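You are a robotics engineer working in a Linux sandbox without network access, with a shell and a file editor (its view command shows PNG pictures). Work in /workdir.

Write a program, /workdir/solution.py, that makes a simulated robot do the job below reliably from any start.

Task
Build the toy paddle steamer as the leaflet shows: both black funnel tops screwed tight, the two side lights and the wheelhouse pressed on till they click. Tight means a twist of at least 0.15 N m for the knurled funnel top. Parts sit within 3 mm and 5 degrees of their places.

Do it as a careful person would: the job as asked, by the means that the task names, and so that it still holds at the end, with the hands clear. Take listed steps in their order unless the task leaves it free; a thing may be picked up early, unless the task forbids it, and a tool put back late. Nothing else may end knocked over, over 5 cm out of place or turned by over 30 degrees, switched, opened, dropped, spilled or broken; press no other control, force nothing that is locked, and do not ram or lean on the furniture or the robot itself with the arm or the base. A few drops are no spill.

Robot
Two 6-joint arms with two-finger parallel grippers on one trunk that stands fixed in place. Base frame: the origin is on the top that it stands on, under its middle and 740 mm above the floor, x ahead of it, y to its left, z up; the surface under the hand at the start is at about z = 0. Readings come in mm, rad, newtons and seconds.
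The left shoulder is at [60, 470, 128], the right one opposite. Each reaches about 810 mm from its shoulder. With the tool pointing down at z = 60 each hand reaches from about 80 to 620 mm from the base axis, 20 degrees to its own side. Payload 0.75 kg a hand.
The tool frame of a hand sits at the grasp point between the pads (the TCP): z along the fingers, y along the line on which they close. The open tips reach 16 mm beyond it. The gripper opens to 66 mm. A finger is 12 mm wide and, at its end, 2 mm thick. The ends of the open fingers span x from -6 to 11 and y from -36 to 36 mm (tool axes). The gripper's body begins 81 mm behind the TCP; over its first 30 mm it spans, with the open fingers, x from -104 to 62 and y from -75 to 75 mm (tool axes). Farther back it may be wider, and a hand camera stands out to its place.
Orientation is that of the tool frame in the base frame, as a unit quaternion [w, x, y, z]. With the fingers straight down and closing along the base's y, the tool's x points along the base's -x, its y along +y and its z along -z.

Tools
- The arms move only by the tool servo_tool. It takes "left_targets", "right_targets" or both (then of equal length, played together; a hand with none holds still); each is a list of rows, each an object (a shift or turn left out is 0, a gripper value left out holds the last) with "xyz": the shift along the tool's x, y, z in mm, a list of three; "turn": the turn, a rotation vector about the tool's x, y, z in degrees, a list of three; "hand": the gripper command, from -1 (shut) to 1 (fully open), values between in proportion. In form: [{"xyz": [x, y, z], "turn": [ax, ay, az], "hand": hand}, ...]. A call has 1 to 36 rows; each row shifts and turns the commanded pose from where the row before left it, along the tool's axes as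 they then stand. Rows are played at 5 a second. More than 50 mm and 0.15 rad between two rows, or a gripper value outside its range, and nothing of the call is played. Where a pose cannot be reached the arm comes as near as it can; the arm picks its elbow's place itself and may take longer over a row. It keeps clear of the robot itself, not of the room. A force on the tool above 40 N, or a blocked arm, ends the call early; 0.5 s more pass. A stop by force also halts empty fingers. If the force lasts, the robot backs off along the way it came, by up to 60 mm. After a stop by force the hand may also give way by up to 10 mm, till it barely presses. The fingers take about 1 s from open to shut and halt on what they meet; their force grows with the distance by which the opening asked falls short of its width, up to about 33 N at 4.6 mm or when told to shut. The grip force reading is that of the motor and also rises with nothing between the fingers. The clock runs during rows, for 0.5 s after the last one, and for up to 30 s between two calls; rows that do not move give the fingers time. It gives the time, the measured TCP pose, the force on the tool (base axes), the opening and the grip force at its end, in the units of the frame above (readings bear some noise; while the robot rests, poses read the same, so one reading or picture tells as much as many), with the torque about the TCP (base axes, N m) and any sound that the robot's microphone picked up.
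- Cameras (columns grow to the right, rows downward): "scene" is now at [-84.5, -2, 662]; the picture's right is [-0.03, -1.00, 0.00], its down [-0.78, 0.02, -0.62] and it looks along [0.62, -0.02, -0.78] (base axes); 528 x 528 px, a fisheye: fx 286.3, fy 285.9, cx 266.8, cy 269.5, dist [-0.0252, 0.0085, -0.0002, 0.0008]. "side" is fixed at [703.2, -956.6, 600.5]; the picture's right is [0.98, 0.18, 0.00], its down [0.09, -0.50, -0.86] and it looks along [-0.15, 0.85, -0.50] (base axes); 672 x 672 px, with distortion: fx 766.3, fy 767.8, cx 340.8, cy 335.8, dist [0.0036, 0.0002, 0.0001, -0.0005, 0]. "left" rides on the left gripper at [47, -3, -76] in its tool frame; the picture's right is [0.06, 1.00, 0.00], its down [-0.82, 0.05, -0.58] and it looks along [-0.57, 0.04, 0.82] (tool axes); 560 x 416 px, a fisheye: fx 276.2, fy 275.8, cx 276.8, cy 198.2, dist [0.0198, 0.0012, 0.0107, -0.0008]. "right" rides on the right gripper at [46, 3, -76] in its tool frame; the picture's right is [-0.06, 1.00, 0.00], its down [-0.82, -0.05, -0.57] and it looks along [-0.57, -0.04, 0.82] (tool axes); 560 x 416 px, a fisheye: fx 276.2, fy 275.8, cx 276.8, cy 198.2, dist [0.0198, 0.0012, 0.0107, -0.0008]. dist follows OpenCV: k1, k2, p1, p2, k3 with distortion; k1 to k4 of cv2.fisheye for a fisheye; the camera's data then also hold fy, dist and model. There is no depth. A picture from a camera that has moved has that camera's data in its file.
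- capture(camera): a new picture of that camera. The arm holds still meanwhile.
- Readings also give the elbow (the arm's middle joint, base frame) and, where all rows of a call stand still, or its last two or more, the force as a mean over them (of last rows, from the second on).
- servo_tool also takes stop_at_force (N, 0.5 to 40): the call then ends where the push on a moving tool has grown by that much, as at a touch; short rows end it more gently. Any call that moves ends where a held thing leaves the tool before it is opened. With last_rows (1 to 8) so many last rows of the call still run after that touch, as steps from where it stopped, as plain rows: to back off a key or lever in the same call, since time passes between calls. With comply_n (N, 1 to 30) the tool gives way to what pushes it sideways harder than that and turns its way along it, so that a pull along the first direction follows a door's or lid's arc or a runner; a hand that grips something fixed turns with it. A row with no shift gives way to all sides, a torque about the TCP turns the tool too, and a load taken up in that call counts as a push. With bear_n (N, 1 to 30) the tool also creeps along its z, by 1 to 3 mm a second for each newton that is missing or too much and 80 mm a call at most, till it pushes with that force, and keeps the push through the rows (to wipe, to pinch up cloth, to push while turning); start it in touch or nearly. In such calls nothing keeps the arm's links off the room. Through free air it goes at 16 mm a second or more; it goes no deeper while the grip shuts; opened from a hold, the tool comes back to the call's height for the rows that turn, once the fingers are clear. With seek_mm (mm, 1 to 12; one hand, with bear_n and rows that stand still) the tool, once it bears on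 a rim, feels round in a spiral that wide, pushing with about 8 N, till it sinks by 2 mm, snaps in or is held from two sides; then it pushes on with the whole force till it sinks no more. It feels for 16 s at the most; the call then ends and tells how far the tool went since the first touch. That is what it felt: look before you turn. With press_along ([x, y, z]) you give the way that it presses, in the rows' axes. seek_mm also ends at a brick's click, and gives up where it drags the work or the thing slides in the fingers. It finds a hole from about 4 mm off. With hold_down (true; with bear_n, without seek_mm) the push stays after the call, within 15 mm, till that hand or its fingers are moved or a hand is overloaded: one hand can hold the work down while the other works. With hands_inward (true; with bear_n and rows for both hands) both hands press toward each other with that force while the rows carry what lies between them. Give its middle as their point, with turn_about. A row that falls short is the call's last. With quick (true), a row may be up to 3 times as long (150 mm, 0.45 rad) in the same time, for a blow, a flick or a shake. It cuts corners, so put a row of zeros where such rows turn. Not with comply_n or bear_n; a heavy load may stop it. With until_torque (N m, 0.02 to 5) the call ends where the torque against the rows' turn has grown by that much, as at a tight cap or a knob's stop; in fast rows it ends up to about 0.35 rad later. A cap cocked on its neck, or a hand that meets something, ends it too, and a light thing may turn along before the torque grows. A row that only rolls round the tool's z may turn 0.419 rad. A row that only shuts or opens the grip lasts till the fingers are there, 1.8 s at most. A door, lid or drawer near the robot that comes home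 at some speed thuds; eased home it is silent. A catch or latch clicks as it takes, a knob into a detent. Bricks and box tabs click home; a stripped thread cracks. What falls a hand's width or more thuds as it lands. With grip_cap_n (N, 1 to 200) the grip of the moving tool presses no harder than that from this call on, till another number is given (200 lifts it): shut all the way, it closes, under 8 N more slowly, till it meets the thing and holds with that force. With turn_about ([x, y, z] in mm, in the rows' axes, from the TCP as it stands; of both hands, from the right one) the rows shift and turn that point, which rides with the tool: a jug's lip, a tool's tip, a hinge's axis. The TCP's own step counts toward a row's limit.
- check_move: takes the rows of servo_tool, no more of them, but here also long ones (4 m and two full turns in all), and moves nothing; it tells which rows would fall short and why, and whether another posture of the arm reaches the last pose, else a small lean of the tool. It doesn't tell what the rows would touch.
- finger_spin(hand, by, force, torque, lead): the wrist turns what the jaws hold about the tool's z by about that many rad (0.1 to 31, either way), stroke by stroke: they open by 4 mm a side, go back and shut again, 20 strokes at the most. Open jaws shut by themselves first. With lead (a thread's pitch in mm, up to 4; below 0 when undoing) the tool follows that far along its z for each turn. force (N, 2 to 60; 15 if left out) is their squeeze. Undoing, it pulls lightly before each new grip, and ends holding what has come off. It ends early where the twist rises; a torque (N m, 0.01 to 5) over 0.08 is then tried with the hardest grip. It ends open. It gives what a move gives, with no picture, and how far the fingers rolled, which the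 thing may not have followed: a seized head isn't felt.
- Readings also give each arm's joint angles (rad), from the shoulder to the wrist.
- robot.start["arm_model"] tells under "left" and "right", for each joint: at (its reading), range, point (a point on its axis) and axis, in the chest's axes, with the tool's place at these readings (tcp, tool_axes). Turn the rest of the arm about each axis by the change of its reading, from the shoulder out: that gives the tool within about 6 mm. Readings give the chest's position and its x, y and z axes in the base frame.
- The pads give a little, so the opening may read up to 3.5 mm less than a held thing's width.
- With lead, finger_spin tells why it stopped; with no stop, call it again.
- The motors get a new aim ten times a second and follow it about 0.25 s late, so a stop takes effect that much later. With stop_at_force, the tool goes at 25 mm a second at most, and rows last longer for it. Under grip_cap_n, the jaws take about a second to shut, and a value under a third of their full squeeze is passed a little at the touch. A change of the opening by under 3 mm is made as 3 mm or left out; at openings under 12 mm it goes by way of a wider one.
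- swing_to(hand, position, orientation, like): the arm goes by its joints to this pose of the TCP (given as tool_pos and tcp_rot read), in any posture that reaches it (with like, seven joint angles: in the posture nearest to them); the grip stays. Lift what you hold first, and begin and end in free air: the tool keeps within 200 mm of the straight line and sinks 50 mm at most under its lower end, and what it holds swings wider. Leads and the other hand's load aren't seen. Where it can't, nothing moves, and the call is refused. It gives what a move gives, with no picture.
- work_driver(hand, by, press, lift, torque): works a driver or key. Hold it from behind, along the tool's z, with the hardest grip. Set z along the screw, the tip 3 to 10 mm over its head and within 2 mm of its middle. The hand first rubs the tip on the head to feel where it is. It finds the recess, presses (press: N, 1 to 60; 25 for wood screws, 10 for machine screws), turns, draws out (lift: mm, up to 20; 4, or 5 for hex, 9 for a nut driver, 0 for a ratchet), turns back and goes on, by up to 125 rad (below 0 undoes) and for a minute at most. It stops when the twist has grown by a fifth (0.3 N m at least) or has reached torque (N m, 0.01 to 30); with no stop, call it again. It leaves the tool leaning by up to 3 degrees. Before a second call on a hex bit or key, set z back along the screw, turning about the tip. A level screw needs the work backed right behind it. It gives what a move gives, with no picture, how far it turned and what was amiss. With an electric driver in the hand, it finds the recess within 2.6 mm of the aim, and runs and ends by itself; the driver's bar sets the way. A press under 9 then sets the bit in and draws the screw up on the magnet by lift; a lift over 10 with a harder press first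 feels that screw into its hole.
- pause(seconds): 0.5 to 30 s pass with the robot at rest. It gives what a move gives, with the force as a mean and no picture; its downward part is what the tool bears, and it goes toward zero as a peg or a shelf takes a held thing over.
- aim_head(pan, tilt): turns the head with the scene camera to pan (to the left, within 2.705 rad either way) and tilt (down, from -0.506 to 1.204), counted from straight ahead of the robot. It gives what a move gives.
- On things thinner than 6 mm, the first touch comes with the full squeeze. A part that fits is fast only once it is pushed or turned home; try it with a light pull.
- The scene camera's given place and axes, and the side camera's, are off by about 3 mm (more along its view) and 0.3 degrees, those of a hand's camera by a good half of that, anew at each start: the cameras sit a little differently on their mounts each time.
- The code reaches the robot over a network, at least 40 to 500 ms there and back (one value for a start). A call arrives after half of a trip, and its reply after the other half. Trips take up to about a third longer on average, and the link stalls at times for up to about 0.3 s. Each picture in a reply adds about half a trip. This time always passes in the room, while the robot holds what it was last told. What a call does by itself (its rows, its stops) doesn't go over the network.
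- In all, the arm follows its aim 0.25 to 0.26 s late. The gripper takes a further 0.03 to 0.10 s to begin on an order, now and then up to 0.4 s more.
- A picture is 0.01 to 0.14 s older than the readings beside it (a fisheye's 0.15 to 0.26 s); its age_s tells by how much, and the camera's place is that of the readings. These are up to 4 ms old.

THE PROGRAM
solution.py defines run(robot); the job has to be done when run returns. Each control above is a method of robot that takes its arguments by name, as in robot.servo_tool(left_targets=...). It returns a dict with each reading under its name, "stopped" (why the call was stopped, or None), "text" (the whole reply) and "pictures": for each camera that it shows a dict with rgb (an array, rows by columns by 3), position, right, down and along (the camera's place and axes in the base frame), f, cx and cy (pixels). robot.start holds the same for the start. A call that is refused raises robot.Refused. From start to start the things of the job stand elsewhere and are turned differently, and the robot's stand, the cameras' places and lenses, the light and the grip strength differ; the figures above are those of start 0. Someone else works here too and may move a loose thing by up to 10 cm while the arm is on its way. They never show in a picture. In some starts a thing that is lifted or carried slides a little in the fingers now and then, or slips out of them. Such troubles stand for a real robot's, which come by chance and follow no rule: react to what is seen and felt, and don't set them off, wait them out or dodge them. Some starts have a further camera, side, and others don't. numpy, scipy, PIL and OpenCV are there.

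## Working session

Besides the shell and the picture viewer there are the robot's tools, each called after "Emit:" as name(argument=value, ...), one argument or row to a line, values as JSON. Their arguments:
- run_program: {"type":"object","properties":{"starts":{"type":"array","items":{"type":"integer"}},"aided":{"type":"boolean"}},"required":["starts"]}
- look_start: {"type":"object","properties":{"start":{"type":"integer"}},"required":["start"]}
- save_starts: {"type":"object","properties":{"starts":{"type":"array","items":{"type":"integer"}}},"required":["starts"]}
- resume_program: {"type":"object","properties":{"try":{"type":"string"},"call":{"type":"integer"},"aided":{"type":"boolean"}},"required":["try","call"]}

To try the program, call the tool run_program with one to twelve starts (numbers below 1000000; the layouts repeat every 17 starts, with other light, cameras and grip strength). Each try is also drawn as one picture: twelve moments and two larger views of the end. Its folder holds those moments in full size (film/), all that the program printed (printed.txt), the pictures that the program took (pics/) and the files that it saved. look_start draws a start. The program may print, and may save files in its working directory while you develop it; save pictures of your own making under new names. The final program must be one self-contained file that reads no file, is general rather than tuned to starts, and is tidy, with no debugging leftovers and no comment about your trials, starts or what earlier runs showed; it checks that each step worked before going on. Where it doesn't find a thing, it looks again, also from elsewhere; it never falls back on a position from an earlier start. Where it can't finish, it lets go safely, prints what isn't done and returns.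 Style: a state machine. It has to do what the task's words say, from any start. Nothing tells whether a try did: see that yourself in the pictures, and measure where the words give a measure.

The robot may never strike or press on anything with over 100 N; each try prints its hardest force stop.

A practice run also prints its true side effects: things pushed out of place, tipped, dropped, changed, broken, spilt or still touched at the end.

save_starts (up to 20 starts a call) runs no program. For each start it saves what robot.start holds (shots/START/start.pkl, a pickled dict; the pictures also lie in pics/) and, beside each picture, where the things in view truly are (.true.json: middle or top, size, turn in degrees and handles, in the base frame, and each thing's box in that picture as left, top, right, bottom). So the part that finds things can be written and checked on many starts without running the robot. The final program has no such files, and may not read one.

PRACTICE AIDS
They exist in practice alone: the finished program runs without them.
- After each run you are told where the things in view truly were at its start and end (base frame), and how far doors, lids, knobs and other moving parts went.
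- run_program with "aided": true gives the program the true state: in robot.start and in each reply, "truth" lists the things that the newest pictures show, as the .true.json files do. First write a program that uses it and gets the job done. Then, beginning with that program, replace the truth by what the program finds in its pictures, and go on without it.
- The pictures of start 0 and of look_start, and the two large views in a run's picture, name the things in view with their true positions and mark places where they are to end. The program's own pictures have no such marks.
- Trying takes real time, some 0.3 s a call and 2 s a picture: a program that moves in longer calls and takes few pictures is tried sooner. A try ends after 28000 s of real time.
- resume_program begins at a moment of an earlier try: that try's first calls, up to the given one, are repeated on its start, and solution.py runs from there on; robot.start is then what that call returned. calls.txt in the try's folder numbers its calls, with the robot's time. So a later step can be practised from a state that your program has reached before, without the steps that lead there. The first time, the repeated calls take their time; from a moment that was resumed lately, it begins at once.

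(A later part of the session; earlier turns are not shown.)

View /workdir/w/t.png

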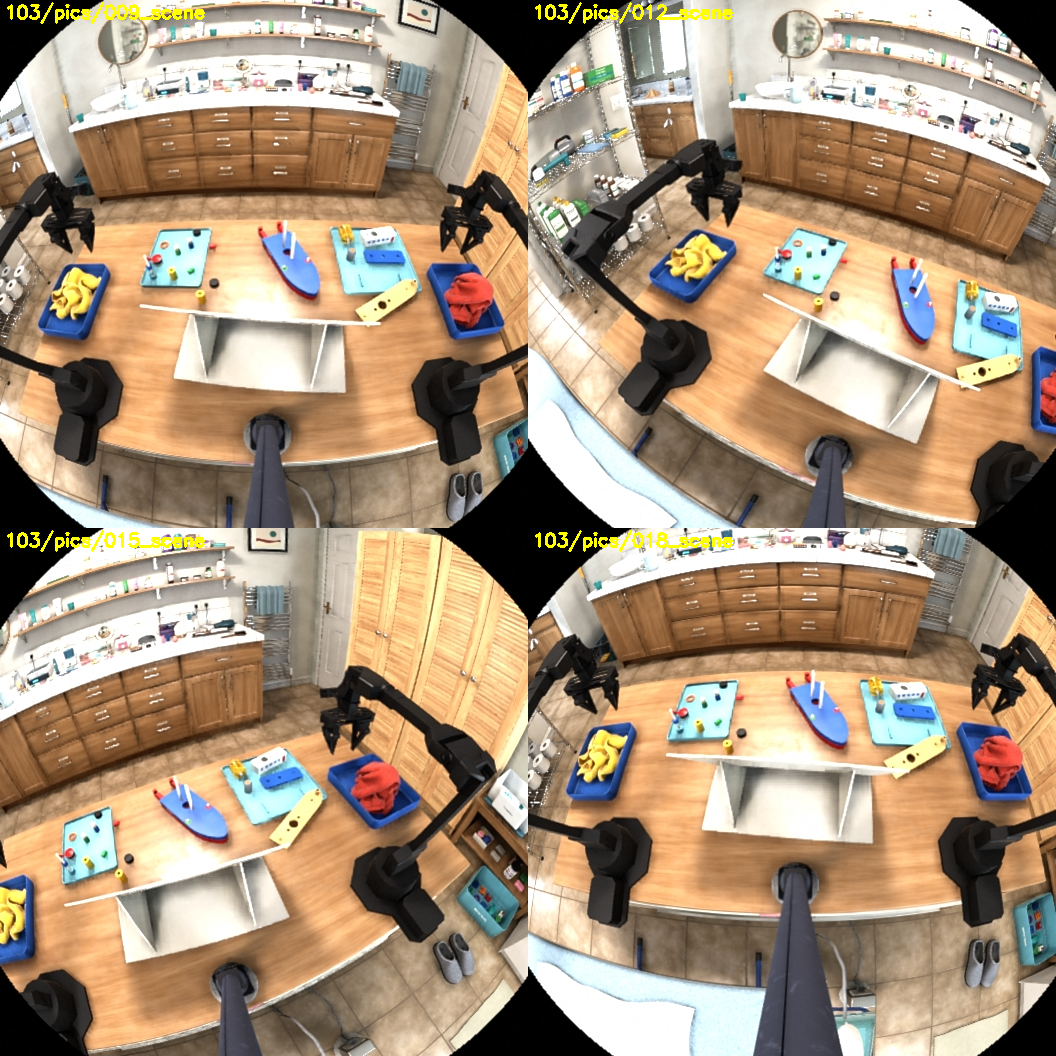

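```bash
cd /workdir/w; cat head.py; cat core.py; wc -l ../src/*.py
```

```text
# replays the first look round from the head, for runs with pictures
import os;os.environ['OPENBLAS_NUM_THREADS']='1'
from core import *
import sys
START=pickle.load(open('/workdir/shots/103/start.pkl','rb'))
def pic(f):
    d=json.load(open(f[:-4]+'.json'));d['rgb']=cv2.imread(f)[:,:,::-1].copy();return d
def fresh(start=START):
    w=World(start)
    for a in w.arms: a.note_pose(a.shoulder@chain(PARKED)[6]);a.q=PARKED.copy()
    return w
def survey(files,w,verbose=False):
    wanted=[t for t in w.things.values() if t.kind in FURNITURE+(HULL,)]
    for n,f in enumerate(files):
        view=w.view('scene',pic(f));view.follow_all(wanted);w.hull.found=view.saw(w.hull)
        if verbose:
            print('gain',w.gains['scene'])
            for c,rays,whole in view.blobs(PALE):
                fits=[view.try_pose(w.things['easel'],T,30) for T in view.guesses(EASEL,PALE,c,rays)]
                if c>2000: print('  blob',c,[(round(f.score,2),f.pose()[:2,3].round(),round((Hits([(EASEL.shape,f.pose())],f.camera[:3,3],rays).body==0).mean(),2)) for f in fits])
            cv2.imwrite('h%d.png'%n,np.hstack([np.clip(view.picture.rgb[:,:,::-1]*255,0,255).astype(np.uint8),np.dstack([np.uint8(255*(paint_matches(view.picture.rgb,[PALE])[PALE]>.5))]*3)]))
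        view.discover(wanted)
        if not w.hull.found and w.hull.pose()[:3,3].any(): view.hunt(w.hull)
        if verbose: print([(t.name,t.pose()[:2,3].round(),round(t.trust,2)) for t in wanted if t.found])
        if all(t.found for t in wanted): break
    return n+1,wanted
if __name__=='__main__':
    survey(sorted(glob.glob('/workdir/runs/041_start103/pics/*_scene.png'))[1:],fresh(),True)
import glob,os
for _f in sorted(glob.glob('/workdir/src/[a-z]_*.py'))+['/workdir/w/dev.py']:
    exec(compile(open(_f).read(),os.path.basename(_f),'exec'))
np.set_printoptions(precision=2,suppress=True,linewidth=200)
VERBOSE=[False]
def dlog(*a):
    if VERBOSE[0]: print(*a)
def load(f):
    return load_job(zlib.decompress(open(f,'rb').read()),None)[0]
def calls(run):
    out=[];f=open(run+'/calls.pkl','rb')
    while True:
        try: out.append(pickle.load(f))
        except EOFError: return out
import json
def picture_of(run,n):
    job,_,c,_=load_job(zlib.decompress(open(f'{run}/w{n:03d}.pkl','rb').read()),None)
    cs=[x for x in calls(run) if x[0]>c]
    cap=next(x for x in cs if x[1]=='capture');name=cap[2]['camera'];data=dict(cap[3]['pictures'][name])
    for x in cs:
        if x is cap: break
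        for a in job.world.arms: a.note(x[3])
    js=[f for f in sorted(glob.glob(f'{run}/pics/*_{name}.json')) if np.allclose(json.load(open(f))['position'],data['position'],atol=.06)]
    same=[x for x in calls(run) if x[1]=='capture' and x[2]['camera']==name and np.allclose(x[3]['pictures'][name]['position'],data['position'],atol=.06)]
    k=[x[0] for x in same].index(cap[0])
    data['rgb']=cv2.imread(js[k-len(same)][:-5]+'.png')[:,:,::-1].copy()
    return job,name,data
def replay(run,n,stock=True):
    run=run if run[0] in './' else '/workdir/runs/'+run
    job,name,data=picture_of(run,n)
    view=job.world.view(name,data)
    if stock: view.take_stock(next(a for a in job.world.arms if a.name==name))
    return job,view
   116 ../src/a_math.py
   144 ../src/b_colour.py
   208 ../src/c_shape.py
    87 ../src/d_edges.py
   191 ../src/e_parts.py
   106 ../src/f_belief.py
   173 ../src/g_arm.py
   349 ../src/h_see.py
    78 ../src/h_tumble.py
    99 ../src/i_world.py
   288 ../src/j_plan.py
   186 ../src/k_harbour.py
   190 ../src/l_drive.py
   598 ../src/m_job.py
  2813 total
```

```bash
cd /workdir; cat src/b_colour.py; cat src/h_see.py
```

```text
# ---------------------------------------------------------------------------
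# Colours and pictures
# ---------------------------------------------------------------------------

(ANY, HOLE, UNSEEN, WOOD, TEAL, BLUE, RED, YELLOW, TAN, GREEN, ORANGE,
 WHITE, GREY, PALE, STEEL, BLACK, SKIN, GLOSSY_BLACK, GLARING_YELLOW, SHADOW) = range(20)

# For each paint: hue and its leeway (degrees), saturation range, brightness range.
PAINTS = {
    WOOD: (28, 5, 0.30, 0.70, 0.15, 0.85),
    TEAL: (189, 7, 0.20, 0.70, 0.08, 1.00),
    BLUE: (220, 7, 0.30, 1.00, 0.09, 1.00),
    RED: (1, 6, 0.45, 1.00, 0.12, 1.00),
    YELLOW: (44, 8, 0.58, 1.00, 0.15, 1.00),
    TAN: (40, 4, 0.33, 0.62, 0.45, 1.00),
    GREEN: (130, 16, 0.33, 1.00, 0.09, 1.00),
    ORANGE: (24, 5, 0.70, 1.00, 0.50, 1.00),
    WHITE: (0, 180, 0.00, 0.18, 0.35, 1.00),
    GREY: (0, 180, 0.00, 0.28, 0.10, 0.60),
    PALE: (0, 180, 0.00, 0.25, 0.15, 1.00),
    STEEL: (0, 180, 0.00, 0.35, 0.08, 1.00),
    BLACK: (0, 180, 0.00, 1.00, 0.00, 0.24),
    SKIN: (26, 8, 0.25, 0.60, 0.22, 1.00),
    GLOSSY_BLACK: (0, 180, 0.00, 0.10, 0.00, 0.58),
    GLARING_YELLOW: (52, 6, 0.33, 1.00, 0.30, 1.00),
    SHADOW: (0, 180, 0.00, 1.00, 0.00, 0.00),
}
USUAL_COLOURS = {WOOD: (0.562, 0.41, 0.275), TEAL: (0.414, 0.60, 0.63)}
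TABLE_DEPTH, TABLE_HALF_WIDTH = 700, 780


def on_table(points, margin=0.0):
    x, y = points[..., 0], points[..., 1]
    return (x > margin) & (x < TABLE_DEPTH - margin) & (np.abs(y) < TABLE_HALF_WIDTH - margin)


def camera_pose(data):
    u, _, vt = np.linalg.svd(np.array([data["right"], data["down"], data["along"]], float).T)
    return pose(data["position"], u @ vt)


def paint_matches(rgb, paints, shade=1.0):
    """How well each pixel fits each of the paints, from 0 to 1; shade lets them be darker."""
    hue, saturation, value = cv2.split(cv2.cvtColor(rgb, cv2.COLOR_RGB2HSV))
    grain = 0.012 / (value + 0.01)
    hue_blur, saturation_blur = 2 + 60 * grain / (saturation + 0.05), 0.06 + grain
    match = np.zeros((SHADOW + 1,) + hue.shape, np.float32)
    for paint in paints:
        middle, leeway, pale, vivid, dark, bright = PAINTS[paint]
        off = (np.maximum(180 - np.abs(np.abs(hue - middle) - 180) - leeway, 0) / hue_blur) ** 2
        off += (np.maximum(np.maximum(pale - saturation, saturation - vivid), 0) / saturation_blur) ** 2
        off += (np.maximum(shade * dark - value, 0) / (0.2 * shade * dark + 0.001)) ** 2
        if bright < 1:
            off += (np.maximum(value - bright, 0) / 0.07) ** 2
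        match[paint] = np.exp(-0.5 * np.minimum(off, 30))
    match[GLOSSY_BLACK] = np.maximum(match[GLOSSY_BLACK], match[BLACK])
    match[YELLOW] = np.maximum(match[YELLOW], match[GLARING_YELLOW])
    return match


class Picture:
    """One picture, with its lens and with how well each pixel matches each paint."""

    def __init__(self, data):
        self.raw = cv2.GaussianBlur(data["rgb"].astype(np.float32) / 255, (0, 0), 0.6)
        self.height, self.width = self.raw.shape[:2]
        self.focal = np.array([data["f"], data.get("fy", data["f"])])
        self.centre = np.array([data["cx"], data["cy"]])
        self.dist = np.array(data["dist"], float)
        self.read_pose = camera_pose(data)
        self.rgb = self.match = None

    def cast(self, camera, gain, placed):
        """The gain that gives table and trays their usual colours, and its weight.

        The placed shapes are left out, and so are deep shadows; wood's glare misleads.
        """
        u, v = grid(np.arange(4, self.width, 6), np.arange(4, self.height, 6))
        rays = self.rays(np.c_[u, v]) @ camera[:3, :3].T
        floor = camera[:3, 3] - rays * (camera[2, 3] / np.minimum(rays[:, 2:], -1e-6))
        lit = np.abs(self.raw[v, u].max(1) - 0.62) < 0.36
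        samples = self.raw[v, u][on_table(floor, 20) & lit & (Hits(placed, camera[:3, 3], rays).body < 0)]
        weight = 0.001
        for _ in range(3 if len(samples) else 0):
            match = paint_matches(samples[None] * np.float32(gain), USUAL_COLOURS)[:, 0]
            wood, teal = (np.log(usual / (samples[match[paint] > 0.2] + 0.005))
                          for paint, usual in USUAL_COLOURS.items())
            teal = teal[teal[:, 1] < np.log(gain[1]) + 0.6]
            both = np.vstack([wood, teal])
            if len(both) > 150:
                tint, weight = (teal, 1) if len(teal) > 80 else (both, 0.1)
                gain = np.exp(np.median(tint - tint[:, 1:2], 0) + np.median(both[:, 1]))
        return gain, weight

    def balance(self, gain):
        self.rgb = self.raw * np.float32(gain)
        self.match = paint_matches(self.rgb, PAINTS, 0.55)

    def regions(self, paint):
        """The rows and columns of each region that has a paint; tan is also told from wood that looks like it."""
        match = paint_matches(self.rgb, [paint, WOOD])
        for least in [np.maximum(match[WOOD], 0.5)] * (paint == TAN) + [0.5]:
            mask = cv2.morphologyEx(np.uint8(match[paint] > least), cv2.MORPH_OPEN, np.ones((2, 2), np.uint8))
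            if paint == TEAL:
                mask = cv2.morphologyEx(mask, cv2.MORPH_CLOSE, np.ones((15, 15), np.uint8))
            _, labels, stats, _ = cv2.connectedComponentsWithStats(mask)
            for label in np.argsort(-stats[1:, 4])[:25] + 1:
                if stats[label, 4] >= 12:
                    yield np.nonzero(labels == label)

    def bend(self, angle):
        square = angle * angle
        k = self.dist
        return angle * (1 + square * (k[0] + square * (k[1] + square * (k[2] + square * k[3]))))

    def project(self, points):
        """Pixels of points given in the camera's frame."""
        radius = np.maximum(np.hypot(points[..., 0], points[..., 1]), 1e-9)
        scale = self.bend(np.minimum(np.arctan2(radius, points[..., 2]), 1.6)) / radius
        return points[..., :2] * scale[..., None] * self.focal + self.centre

    def rays(self, pixels):
        """Unit rays through pixels, in the camera's frame."""
        flat = (np.asarray(pixels, float) - self.centre) / self.focal
        bent = np.maximum(np.linalg.norm(flat, axis=-1, keepdims=True), 1e-9)
        angles = np.linspace(0, 1.6, 400)
        angle = np.interp(bent, self.bend(angles), angles)
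        return np.concatenate([flat / bent * np.sin(angle), np.cos(angle)], -1)

    def inside(self, pixels, margin=4):
        u, v = pixels[..., 0], pixels[..., 1]
        return ((u > margin) & (v > margin) & (u < self.width - 1 - margin) & (v < self.height - 1 - margin)
                & (np.linalg.norm((pixels - self.centre) / self.focal, axis=-1) < 1.05))

    def matches(self, paint, pixels):
        u = np.clip(np.rint(pixels[..., 0]).astype(int), 0, self.width - 1)
        v = np.clip(np.rint(pixels[..., 1]).astype(int), 0, self.height - 1)
        return self.match[paint, v, u]

    def colours(self, pixels):
        pixels = pixels.astype(np.float32)
        return cv2.remap(self.rgb, pixels[..., 0], pixels[..., 1], cv2.INTER_CUBIC, borderMode=cv2.BORDER_REPLICATE)


# ---------------------------------------------------------------------------
# Seeing: fitting the things' shapes to a picture
# ---------------------------------------------------------------------------

HARD_TO_FIT = [kind.shape for kind in FURNITURE + (HULL,)]
FEWEST_EDGES = 12


class Fit:
    """The pose near a guess at which a shape best fits a picture.

    The body lists that shape and what rides on it, each with its pose on the first.
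    Twists are about the shape's origin, in the camera's axes; cov says how far to search.
    Lenience lowers the score that counts as good, for a thing that has proved hard to see.
    """

    def __init__(self, picture, camera, body, guess, others, lenience, cov, prior=None):
        self.picture, self.camera, self.body, self.others, self.lenience = picture, camera, body, others, lenience
        self.guess = inverse(camera) @ guess
        self.twist, self.score, self.count = np.zeros(6), 0.0, 0
        self.outline = self.trace(2.5)
        blur = self.blur(self.outline, cov) if len(self.outline) >= FEWEST_EDGES else 0
        self.searched = blur > 1.5
        if self.searched:
            self.search(cov)
            self.outline = self.trace(2.5)
        if len(self.outline) >= FEWEST_EDGES:
            self.refine(cov if prior is None else prior, min(blur, self.size() / 4))

    def pose(self):
        return self.camera @ nudged(self.guess, self.twist)

    def trace(self, spacing):
        placed = [(shape, self.pose() @ T) for shape, T in self.body]
        return Outline(self.picture, self.camera, placed + self.others, spacing)

    def size(self):
        return np.sqrt(self.outline.pixels.var(0).sum())

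    def slopes(self, outline):
        slopes = outline.slopes()
        return np.hstack([slopes, np.cross(outline.seen_at - self.guess[:3, 3] - self.twist[:3], slopes)])

    def blur(self, outline, cov):
        """How many pixels the edges may be off."""
        slopes = self.slopes(outline)
        return np.sqrt(np.percentile(((slopes @ cov) * slopes).sum(1), 80))

    def search(self, cov):
        """Narrows a cloud of poses down to those that have the right paints beside the edges."""
        random = np.random.default_rng(0)
        size = self.size()
        outline = self.trace(size / 6) if size > 20 else self.outline
        weight, mean = np.linalg.inv(cov), np.zeros(6)
        for _ in range(9 if len(outline) else 0):
            blur = self.blur(outline, cov)
            if blur < 0.9:
                break
            count = int(np.clip(100 + 900 * blur / size, 150, 900))
            twists = mean + random.standard_normal((count, 6)) @ np.linalg.cholesky(cov).T
            pixels = self.picture.project(apply(nudged(self.guess, twists), outline.points))
            side = max(1.8, min(0.6 * blur, 0.25 * size, 9))
            score = outline.agreement(pixels, side).mean(1) - 0.002 * ((twists @ weight) * twists).sum(1)
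            best = twists[np.argsort(score)[-14:]]
            mean, cov = best.mean(0), np.cov(best.T) + 0.06 * cov
        self.twist = mean

    def refine(self, cov, blur):
        """Draws the outline onto the picture's edges, allowing for a shape that looks a little fat or thin."""
        prior = np.pad(np.linalg.inv(cov), (0, 1))
        prior[6, 6] = 0.3 ** -2
        state = np.r_[self.twist, 0]
        for reach in [reach for reach in (10, 7, 5) if reach < blur] + [4, 3, 2, 2]:
            outline = self.outline
            offsets, sure, lit = outline.measure(reach)
            slopes = np.c_[self.slopes(outline), outline.own[0] * 1.0 - outline.own[1]]
            wanted = offsets + slopes[:, :6] @ state[:6]
            for _ in range(2):
                misfit = wanted - slopes @ state
                weighted = slopes.T * sure / (1 + (misfit / (0.45 * reach)) ** 2) ** 2 / max(0.7, reach / 5) ** 2
                weight, pull = weighted @ slopes, weighted @ wanted
                state = np.linalg.solve(weight + prior, pull)
            self.twist = state[:6]
            outline.move(nudged(self.guess, self.twist))
        self.misfit = wanted - slopes @ state
        self.count = lit.sum()
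        self.score = (sure * np.exp(-0.5 * self.misfit ** 2)).sum() / max(self.count, 1)
        fat = weight[:6, 6] / (weight[6, 6] + prior[6, 6])
        self.weight, self.pull = weight[:6, :6] - np.outer(fat, weight[6, :6]), pull[:6] - fat * pull[6]

    @property
    def good(self):
        return self.score > ((0.27 if self.body[0][0] in HARD_TO_FIT else 0.36 - self.lenience)
                             + 2.5 / max(self.count, 1))


class View:
    """A picture, the frame of the camera that took it, and what can be learnt from the two."""

    def __init__(self, world, camera, picture):
        self.world, self.camera, self.picture = world, camera, picture
        self.fits = {}
        u, v = np.meshgrid(np.arange(2, picture.width, 4), np.arange(2, picture.height, 4))
        pixels, eye = np.c_[u.ravel(), v.ravel()], camera.pose()
        hits = Hits(world.arm_shapes(), eye[:3, 3], picture.rays(pixels) @ eye[:3, :3].T)
        covered = ((hits.body >= 0) | ~picture.inside(pixels, 3)).reshape(u.shape)
        self.covered = cv2.resize(cv2.dilate(np.uint8(covered), np.ones((3, 3), np.uint8)),
                                  (picture.width, picture.height), interpolation=cv2.INTER_NEAREST)

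    def around(self, thing):
        """All that may hide a thing or lie behind it."""
        return self.world.placed(*self.world.family(thing)) + self.world.arm_shapes()

    def size(self, thing):
        """Roughly how many pixels across a thing shows; 0 if it is out of view."""
        points = apply(inverse(self.camera.pose()) @ thing.pose(), thing.kind.probes)
        pixels = self.picture.project(points)
        pixels = pixels[self.picture.inside(pixels)]
        return np.sqrt(pixels.var(0).sum()) if len(pixels) > 3 else 0

    def learn(self, frame, body, others, rough, cov=None, jolt=None):
        """Fits a body that rides on the frame, and learns from it if the fit is good.

        A rough shape misleads most about its distance. A poor fit is tried again as if after a jolt.
        """
        belief = self.world.belief
        slope = belief.relative(frame, self.camera)
        shape, camera = body[0][0], self.camera.pose()
        sight = apply(inverse(camera) @ frame.pose(), shape.centre)
        blur = rough + norm(sight) / 2000
        noise = np.diag(sigmas(blur, blur / max(shape.radius, 40)) ** 2)
        noise[:3, :3] += np.outer(sight, sight) * (5 * rough / shape.radius) ** 2
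        prior = slope @ belief.cov @ slope.T + noise
        fitted = partial(Fit, self.picture, camera, body, frame.pose(), others, frame.lenience)
        fit = fitted(2 * prior if cov is None else cov, prior)
        if fit.score < 0.55 and fit.searched:
            fit = max(fit, fitted(1e-6 * prior, prior), key=lambda fit: fit.score - 2.5 / max(fit.count, 1))
        if jolt is not None and fit.score < 0.55 and fit.count > 30:
            root = slope[:, frame.span] * jolt
            prior = prior + root @ root.T
            jolted = fitted(2 * prior, prior)
            if jolted.good and jolted.score > fit.score + 0.07 and jolted.count > 0.6 * fit.count:
                frame.loosen(jolt)
                fit = jolted
        if fit.good:
            belief.learn(slope, noise, fit.weight, fit.pull)
        return fit

    def follow(self, thing, cov=None):
        jolt = None if thing.kind in FURNITURE else thing.jolt()
        fit = self.learn(thing, self.world.body(thing), self.around(thing), thing.kind.rough, cov, jolt)
        self.fits[thing] = fit
        if self.near(fit):
            thing.trust += 0.5 * (fit.score - thing.trust)
        return fit.good

    def calibrate(self, arm):
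        """Finds how the camera sits on its mount, from the open fingers."""
        arm.calibrated = self.learn(arm.tool, [(OPEN_FINGERS, np.eye(4))], [], 0.1).good

    def follow_all(self, things):
        sizes = {thing: self.size(thing) for thing in things if thing.found}
        for thing in sorted(sizes, key=lambda thing: (thing.kind in FURNITURE, -sizes[thing])):
            if sizes[thing] > 7:
                self.follow(thing)

    def take_stock(self, arm):
        """Follows what is known, gives up on what is plainly gone, and looks for what is missing."""
        things = [thing for thing in self.world.things.values() if thing.kind not in (EASEL, BIN)]
        known = [thing for thing in self.world.known() if thing in things]
        self.follow_all(known)
        if self.lost():
            arm.tool.loosen(sigmas(4, 0.02))
            self.follow_all([thing for thing in known if not self.saw(thing)])
        for thing in known:
            excused = thing.parent is not None or thing.kind is HULL and self.saw_boat()
            if excused or not self.missed(thing):
                continue
            if thing.kind not in TRAYS:
                (self.hunt if thing.kind is HULL else self.reconsider)(thing)
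                thing.found = not self.gone(thing)
            elif self.near(self.fits[thing]) and self.fits[thing].count > 80:
                self.hunt(thing)
        if not all(thing.found for thing in things):
            self.discover([thing for thing in things if not thing.found or thing.parent is None and thing.trust < 0.68
                           and thing.kind not in FURNITURE + (HULL,)])

    def lost(self):
        """Whether most of what should show is missed, so that the camera is not where it is believed to be."""
        things = [thing for thing, fit in self.fits.items() if thing.kind not in FURNITURE and self.near(fit)]
        return sum(map(self.missed, things)) > max(1, sum(map(self.saw, things)))

    @staticmethod
    def near(fit):
        """Whether a fit was made from near, and not at the picture's blurred rim."""
        return fit.count > 22 and norm(fit.guess[:3, 3]) < min(380, 1.5 * fit.guess[2, 3])

    def gone(self, thing):
        """Whether a thing's place is in plain view, without the thing."""
        return self.fits[thing].score < 0.22 and self.near(self.fits[thing])

    def reconsider(self, thing):
        """Finds a thing afresh from its patch of paint, in case it rests otherwise than was thought."""
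        kind, eye = thing.kind, self.camera.pose()[:3, 3]
        thing.found = False
        patches = [(paint, count, rays) for paint in kind.patches for count, rays, _ in self.blobs(paint)
                   if (Hits([thing.placed()], eye, rays).body == 0).mean() > 0.3]
        thing.found = True
        rivals = [self.try_pose(thing, T, 2 + 0.1 * kind.shape.radius)
                  for patch in patches for T in self.guesses(kind, *patch)]
        best = max([fit for fit in rivals if fit.good and self.fits_in(thing, fit.pose())],
                   key=lambda fit: fit.score, default=None)
        better = best is not None and best.score > self.try_pose(thing, thing.pose(), 1.5).score + 0.05
        if better:
            self.adopt(thing, best.pose())
        return better

    def hunt(self, thing):
        """Looks all round its last place for a large thing that may have been pushed or turned."""
        T = thing.pose()
        for reach, turns in ((0, (0, -0.25, 0.25, -0.5, 0.5)), (45, (0, -0.4, 0.4)), (90, (0, -0.4, 0.4))):
            places = np.unique((reach * turn(2, np.arange(8) * np.pi / 4)[:, :3, 0]).round(), axis=0)
            fits = [self.try_pose(thing, nudged(T, np.r_[place, 0, 0, yaw]), 20) for place in places for yaw in turns]
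            best = max(fits, key=lambda fit: fit.score * (fit.count > 80))
            if best.count > 80 and best.score > 0.5:
                self.adopt(thing, station_poses(station(best.pose())))
                return

    def saw(self, thing):
        return thing in self.fits and self.fits[thing].good

    def saw_boat(self, *left_out):
        """Whether the hull showed, or a large part that sits on it."""
        return any(self.saw(thing) for thing in self.world.family(self.world.hull)
                   if thing.kind.large and thing not in left_out)

    def left_its_place(self, thing):
        fit = self.try_pose(thing, thing.pose(), 1)
        return fit.count > 22 and not fit.good

    def missed(self, thing):
        """Whether a thing should have shown well, but is not where it is believed to be."""
        return thing in self.fits and self.fits[thing].count > 22 and not self.fits[thing].good

    def blobs(self, paint):
        """Patches of a paint that nothing known accounts for, the largest first.

        Each comes as its pixel count, some of its rays, and whether it is in whole view.
        """
        for v, u in self.picture.regions(paint):
            sample = np.random.default_rng(0).choice(len(u), min(len(u), 150), replace=False)
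            pixels = np.c_[u, v][sample]
            camera = self.camera.pose()
            rays = self.picture.rays(pixels) @ camera[:3, :3].T
            hits = Hits(self.world.placed() + self.world.arm_shapes(), camera[:3, 3], rays)
            known = (np.isin(hits.paint, (paint, UNSEEN, HOLE, PALE, STEEL) + (GLOSSY_BLACK,) * (paint == BLACK))
                     | ~self.picture.inside(pixels, 0))
            if known.mean() < 0.6 and rays[~known, 2].max() < -0.25:
                yield len(u) * (1 - known.mean()), rays[~known], not self.covered[v, u].any()

    def guesses(self, kind, paint, count, rays):
        """Poses in which a kind of thing would make such a patch."""
        eye = self.camera.pose()[:3, 3]
        x, z, usual_area = kind.patches[paint]
        for rest in kind.rests:
            height, floor = apply(rest, (x, 0, z))[2], 0
            for _ in range(3):
                points = eye + rays * ((floor + height - eye[2]) / rays[:, 2:])
                middle = points.mean(0)
                floor = self.world.floor(middle) + 8 * (kind in PLATES)
            area = count * (norm(middle - eye) / self.picture.focal[0]) ** 2
            if not (0.25 < area / usual_area < 2.4 and on_table(middle)):
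                continue
            if kind in FURNITURE:
                near = points[points[:, 0] < np.percentile(points[:, 0], 50)]
                yield pose((middle[0] - x, middle[1], 0))
                yield pose(((points.min(0) + points.max(0)) / 2 - (x, 0, 0)) * (1, 1, 0))
                yield pose((near[:, 0].min() - kind.shape.low[0], near[:, 1].mean(), 0))
                continue
            along = heading(np.linalg.svd(points - middle, full_matrices=False)[2][0])
            turns = 1 if kind.round and abs(rest[2, 2]) > 0.5 else 2 if kind.large else 8
            for yaw in along + np.arange(turns) * 2 * np.pi / turns:
                T = turn(2, yaw) @ rest
                yield pose(middle - apply(T, (x, 0, z))) @ T

    def try_pose(self, thing, T, shift):
        """Fits a thing that lies somewhere near a pose."""
        to_camera = twist_map(np.zeros(3), self.camera.pose()[:3, :3].T)
        root = to_camera * resting_sigmas(thing.kind, T, shift)
        return Fit(self.picture, self.camera.pose(), self.world.body(thing), T, self.around(thing), thing.lenience,
                   root @ root.T)

    def adopt(self, thing, T):
        """Takes a thing to rest at about this pose, spun as before if it is round, and fits it there."""
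        T = min(T @ thing.kind.same, key=lambda T: norm(difference(T, thing.pose())[3:]))
        thing.put(None, T, resting_sigmas(thing.kind, T, 50))
        root = twist_map(np.zeros(3), self.camera.pose()[:3, :3].T) * sigmas(0.3, 0.003)
        thing.found = self.follow(thing, root @ root.T)

    def discover(self, things):
        """Looks for things that are missing or in doubt, the large ones first.

        A part that is not in whole view is too easily mistaken, and is only marked for another look.
        """
        for large in (True, False):
            for paint in PAINTS:
                wanted = [thing for thing in things if paint in thing.kind.patches and thing.kind.large == large]
                for count, rays, whole in self.blobs(paint) if wanted else ():
                    kinds = {thing.kind: thing for thing in sorted(wanted[::-1],
                                                                   key=lambda thing: -thing.trust * thing.found)
                             if whole and thing.kind not in FURNITURE + (HULL,) or not thing.found}
                    fits = [(self.try_pose(thing, T, 2 + 0.1 * kind.shape.radius), thing)
                            for kind, thing in kinds.items() for T in self.guesses(kind, paint, count, rays)]
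                    fit, thing = max([(fit, thing) for fit, thing in fits if self.convincing(fit, thing, rays)],
                                     key=lambda pair: pair[0].score, default=(None, None))
                    if fit is None or thing.found and fit.score < thing.trust + 0.1:
                        continue
                    if thing.kind in FURNITURE or whole and norm(fit.guess[:3, 3]) < 330 + 4 * thing.kind.shape.radius:
                        self.adopt(thing, fit.pose())
                        thing.trust = fit.score
                    elif not thing.found:
                        thing.put(None, fit.pose(), 0)

    def convincing(self, fit, thing, rays):
        """Whether a fit is good, covers the patch, and leaves the thing outside all others."""
        T = fit.pose()
        covered = (Hits([(thing.kind.shape, T)], fit.camera[:3, 3], rays).body == 0).mean()
        if thing.kind in FURNITURE or not fit.good or covered < 0.7:
            return thing.kind in FURNITURE and fit.good and covered > 0.55
        least = 0.68 if thing.kind is TOP else 0.42 + 4 / fit.count
        return self.fits_in(thing, T) and (thing.kind.large or fit.score > least - 1.5 * thing.lenience)

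    def fits_in(self, thing, T):
        """Whether a thing at this pose is outside all others; a tray's thin rim does not count."""
        others = [other.placed() for other in self.world.known(thing) if other.kind not in TRAYS]
        apart = min((norm(apply(T, thing.kind.shape.centre) - apply(S, shape.centre)) for shape, S in others),
                    default=99)
        return apart > 14 and gaps(others, apply(T, thing.kind.probes), 0).min() > -4


def station(T):
    """The x, y and heading of a pose."""
    return np.r_[T[:2, 3], heading(T[:3, 0])]


def station_poses(stations):
    return pose(stations * (1, 1, 0)) @ turn(2, stations[..., 2])
```

```bash
cd /workdir/w; sed -i 's/;a.q=PARKED.copy()//' head.py; python head.py; grep -n "EASEL\|FURNITURE\|BIN" ../src/*.py; sed -n 1,140p ../src/m_job.py
```

```text
gain (array([0.68, 0.68, 0.68]), 0.1)
  blob 31545.66 []
  blob 20633.0 []
  blob 3778.5066666666667 []
  blob 3145.0 [(np.float64(0.12), array([477., 195.]), np.float64(0.79)), (np.float64(0.12), array([478., 196.]), np.float64(0.79)), (np.float64(0.16), array([353., 218.]), np.float64(1.0))]
[('hull', array([544., -61.]), np.float64(0.51)), ('big tray', array([ 551., -358.]), np.float64(0.34)), ('small tray', array([554., 303.]), np.float64(0.69)), ('first bin', array([ 338., -627.]), np.float64(0.43)), ('second bin', array([343., 612.]), np.float64(0.51))]
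gain (array([0.67, 0.67, 0.67]), 0.2)
  blob 20639.0 []
  blob 2595.1466666666665 []
  blob 3280.0 [(np.float64(0.1), array([471., 244.]), np.float64(0.79)), (np.float64(0.2), array([469., 413.]), np.float64(0.75)), (np.float64(0.19), array([347., 246.]), np.float64(0.99))]
[('hull', array([544., -60.]), np.float64(0.51)), ('big tray', array([ 551., -358.]), np.float64(0.34)), ('small tray', array([554., 303.]), np.float64(0.69)), ('first bin', array([ 338., -626.]), np.float64(0.43)), ('second bin', array([343., 613.]), np.float64(0.51))]
gain (array([0.67, 0.68, 0.68]), 0.30000000000000004)
  blob 28748.393333333333 []
  blob 20555.0 []
  blob 3054.0 [(np.float64(0.12), array([470., 287.]), np.float64(0.79)), (np.float64(0.13), array([470., 241.]), np.float64(0.79)), (np.float64(0.18), array([347., 193.]), np.float64(0.99))]
[('hull', array([544., -61.]), np.float64(0.51)), ('big tray', array([ 551., -359.]), np.float64(0.34)), ('small tray', array([556., 302.]), np.float64(0.69)), ('first bin', array([ 339., -628.]), np.float64(0.43)), ('second bin', array([340., 606.]), np.float64(0.51))]
gain (array([0.67, 0.68, 0.68]), 0.4)
  blob 68546.68 []
  blob 20932.0 []
  blob 3725.28 []
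  blob 3099.0 [(np.float64(0.22), array([443., 413.]), np.float64(0.82)), (np.float64(0.17), array([438., 276.]), np.float64(0.91)), (np.float64(0.15), array([339., 212.]), np.float64(0.95))]
[('hull', array([544., -62.]), np.float64(0.51)), ('big tray', array([ 550., -359.]), np.float64(0.34)), ('small tray', array([555., 302.]), np.float64(0.69)), ('first bin', array([ 339., -627.]), np.float64(0.43)), ('second bin', array([340., 607.]), np.float64(0.51))]
../src/e_parts.py:122:CABIN = Kind(Shape(prism(rounded(-46.2, 88.1, 23.2, 6), 0, 34, WHITE, BOILER_HOLE, *ROD_HOLES)),
../src/e_parts.py:140:EASEL = Kind(Shape(box((0, 188), (-210, 210), (0, 2), PALE, spacing=8),
../src/e_parts.py:143:BIN = Kind(Shape(Block([(x, y, 0) for x, y in rounded(-119, 119, 77, 20)]
../src/e_parts.py:147:FURNITURE = TRAYS + (EASEL, BIN)
../src/e_parts.py:150:    "hull": HULL, "big tray": BIG_TRAY, "small tray": SMALL_TRAY, "easel": EASEL, "first bin": BIN, "second bin": BIN,
../src/e_parts.py:151:    "boiler": BOILER, "paddle wheel": WHEEL, "deck": DECK, "cabin": CABIN, "roof": ROOF,
../src/h_see.py:7:HARD_TO_FIT = [kind.shape for kind in FURNITURE + (HULL,)]
../src/h_see.py:152:        jolt = None if thing.kind in FURNITURE else thing.jolt()
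../src/h_see.py:165:        for thing in sorted(sizes, key=lambda thing: (thing.kind in FURNITURE, -sizes[thing])):
../src/h_see.py:171:        things = [thing for thing in self.world.things.values() if thing.kind not in (EASEL, BIN)]
../src/h_see.py:188:                           and thing.kind not in FURNITURE + (HULL,)])
../src/h_see.py:192:        things = [thing for thing, fit in self.fits.items() if thing.kind not in FURNITURE and self.near(fit)]
../src/h_see.py:276:            if kind in FURNITURE:
../src/h_see.py:313:                             if whole and thing.kind not in FURNITURE + (HULL,) or not thing.found}
../src/h_see.py:320:                    if thing.kind in FURNITURE or whole and norm(fit.guess[:3, 3]) < 330 + 4 * thing.kind.shape.radius:
../src/h_see.py:330:        if thing.kind in FURNITURE or not fit.good or covered < 0.7:
../src/h_see.py:331:            return thing.kind in FURNITURE and fit.good and covered > 0.55
../src/k_harbour.py:27:EASEL_BACK = Shape(Block([(x, y, z) for x, z in ((0, 0), (188, 0), (44, 260)) for y in (-210, 210)],
../src/k_harbour.py:39:        placed = (self.others + [(EASEL_BACK, world.things["easel"].pose())]
../src/k_harbour.py:65:        furniture = [thing.placed() for thing in self.world.known() if thing.kind in FURNITURE]
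../src/m_job.py:88:        wanted = [thing for thing in world.things.values() if thing.kind in FURNITURE + (HULL,)]
../src/m_job.py:109:        spots = spots[gaps([thing.placed() for thing in world.known() if thing.kind in (EASEL, BIN)], spots, 0) > 15]
../src/m_job.py:137:        self.search([thing for thing in self.world.things.values() if thing.kind not in FURNITURE])


# ---------------------------------------------------------------------------
# The job: a state machine whose states are methods, each returning the next
# ---------------------------------------------------------------------------

HEAD_AIMS = [(0, 0.85), (0.45, 0.8), (-0.45, 0.8), (0, 1.1)]
MOST_TRIES, MOST_TOWS, MOST_STROKES, MOST_LOOKS, MOST_SETBACKS, MOST_LENIENCE = 10, 6, 9, 40, 40, 0.12
PITCH, STROKE, AXLE, MOST_SWING = 2.0, 2.6, np.array([0, 0, 10.0]), 0.2
PRESSES = (6, 11, 16, 20, 24, 28, 31)
PECKS = [(0, 0), (0, 0), (1.5, 0), (-1.5, 0), (0, 1.5), (0, -1.5)]


class Job:
    def __init__(self, robot):
        self.robot = robot
        self.world = World(robot.start)
        self.planner = Planner(self.world)
        self.drives = {arm: Drive(robot, self.world, arm) for arm in self.world.arms}
        self.todo = list(STEPS)
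        self.tries = self.tows = self.strokes = self.setbacks = 0
        self.carry = self.course = self.berths = self.lifted_from = self.hold = self.fit = None
        self.fast = self.stalled = False
        self.eyes = []

    def run(self, state):
        while state:
            try:
                state = state()
            except Setback:
                state = self.recover

    @property
    def step(self):
        return self.todo[0]

    @property
    def part(self):
        return self.world.things[self.step.part]

    @property
    def arm(self):
        return self.carry.arm

    @property
    def drive(self):
        return self.drives[self.arm]

    # Moving and looking

    def go(self, arm, goal, opening=None):
        """Takes an arm to a posture, after parking the other one."""
        if goal is not PARKED:
            self.park(self.world.other(arm))
        path = self.planner.path(arm, goal, max(arm.width, opening or 0))
        if path is None:
            raise NoPath("no free path")
        self.drives[arm].travel(path, opening)

    def park(self, arm):
        if norm(arm.q - PARKED) > 0.2:
            self.go(arm, PARKED)

    def go_to(self, arm, T, opening=None):
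        self.go(arm, arm.angles(T), opening)

    def look(self, arm):
        self.drives[arm].call("pause", seconds=0.5)
        view = self.world.view(arm.name, self.robot.capture(camera=arm.name)["pictures"][arm.name])
        view.take_stock(arm)
        return view

    def look_at(self, point, distance):
        """Looks at a point with an empty hand, from somewhere else than the last times."""
        arm, T = self.planner.viewpoint(point, distance, self.eyes)
        if arm is None:
            return None
        self.eyes.append((T @ arm.camera.local)[:3, 3])
        try:
            self.go_to(arm, T, FULL_OPENING)
        except Setback:
            return None
        return self.look(arm)

    def look_around(self):
        """Parks the arms, and looks from the head for the hull and the furniture."""
        world = self.world
        wanted = [thing for thing in world.things.values() if thing.kind in FURNITURE + (HULL,)]
        for arm in world.arms:
            self.park(arm)
        drive = self.drives[world.arms[0]]
        for pan, tilt in HEAD_AIMS:
            drive.call("aim_head", pan=pan, tilt=tilt)
            drive.call("pause", seconds=0.5)
            view = world.view("scene", self.robot.capture(camera="scene")["pictures"]["scene"])
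            view.follow_all(wanted)
            world.hull.found = view.saw(world.hull)
            view.discover(wanted)
            if not world.hull.found and world.hull.pose()[:3, 3].any():
                view.hunt(world.hull)
            if all(thing.found for thing in wanted):
                break

    def search(self, wanted):
        """Looks over the table, nearest first to where the things should be, till they are all found."""
        world = self.world
        x, y = grid(np.arange(230, 680, 110), np.arange(-680, 681, 170))
        spots = np.c_[x, y, np.full(len(x), 10.0)]
        spots = spots[gaps([thing.placed() for thing in world.known() if thing.kind in (EASEL, BIN)], spots, 0) > 15]
        visited, looks, clues = np.zeros((0, 3)), dict.fromkeys(wanted, 0), []
        while len(visited) < MOST_LOOKS and not all(thing.found for thing in wanted):
            thing = min(wanted, key=lambda thing: (thing.found, looks[thing] // 4))
            thing.lenience = min(thing.lenience + 0.015, MOST_LENIENCE)
            looks[thing] += 1
            likely = world.likely_place(thing)
            choices = np.vstack([likely, spots])
            visits = (np.linalg.norm(choices[:, None] - visited, axis=2) < 50).sum(1)
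            visited = np.vstack([visited,
                                 choices[(np.linalg.norm(choices - likely, axis=1) + 90 * visits ** 2).argmin()]])
            view = self.look_at(visited[-1], 170 + 0.8 * thing.kind.shape.radius)
            if view and thing.handled and not thing.found:
                clues = clues[-2:] + [Clue(view, thing)]
                if len(clues) > 1:
                    rummage(view, thing, clues)

    # States

    def survey(self):
        """Lifts the hands aside, and finds everything on the table."""
        for arm, drive in self.drives.items():
            path = densely([arm.q, arm.q + 0.3 * LIFT, PARKED + 0.15 * LIFT, PARKED], 45)[1:]
            drive.travel(np.minimum(path, HIGHEST), FULL_OPENING)
            drive.fix_aim()
        self.look_around()
        if not self.world.things["easel"].found:
            return self.finish
        self.search([thing for thing in self.world.things.values() if thing.kind not in FURNITURE])
        return self.choose

    def choose(self):
```

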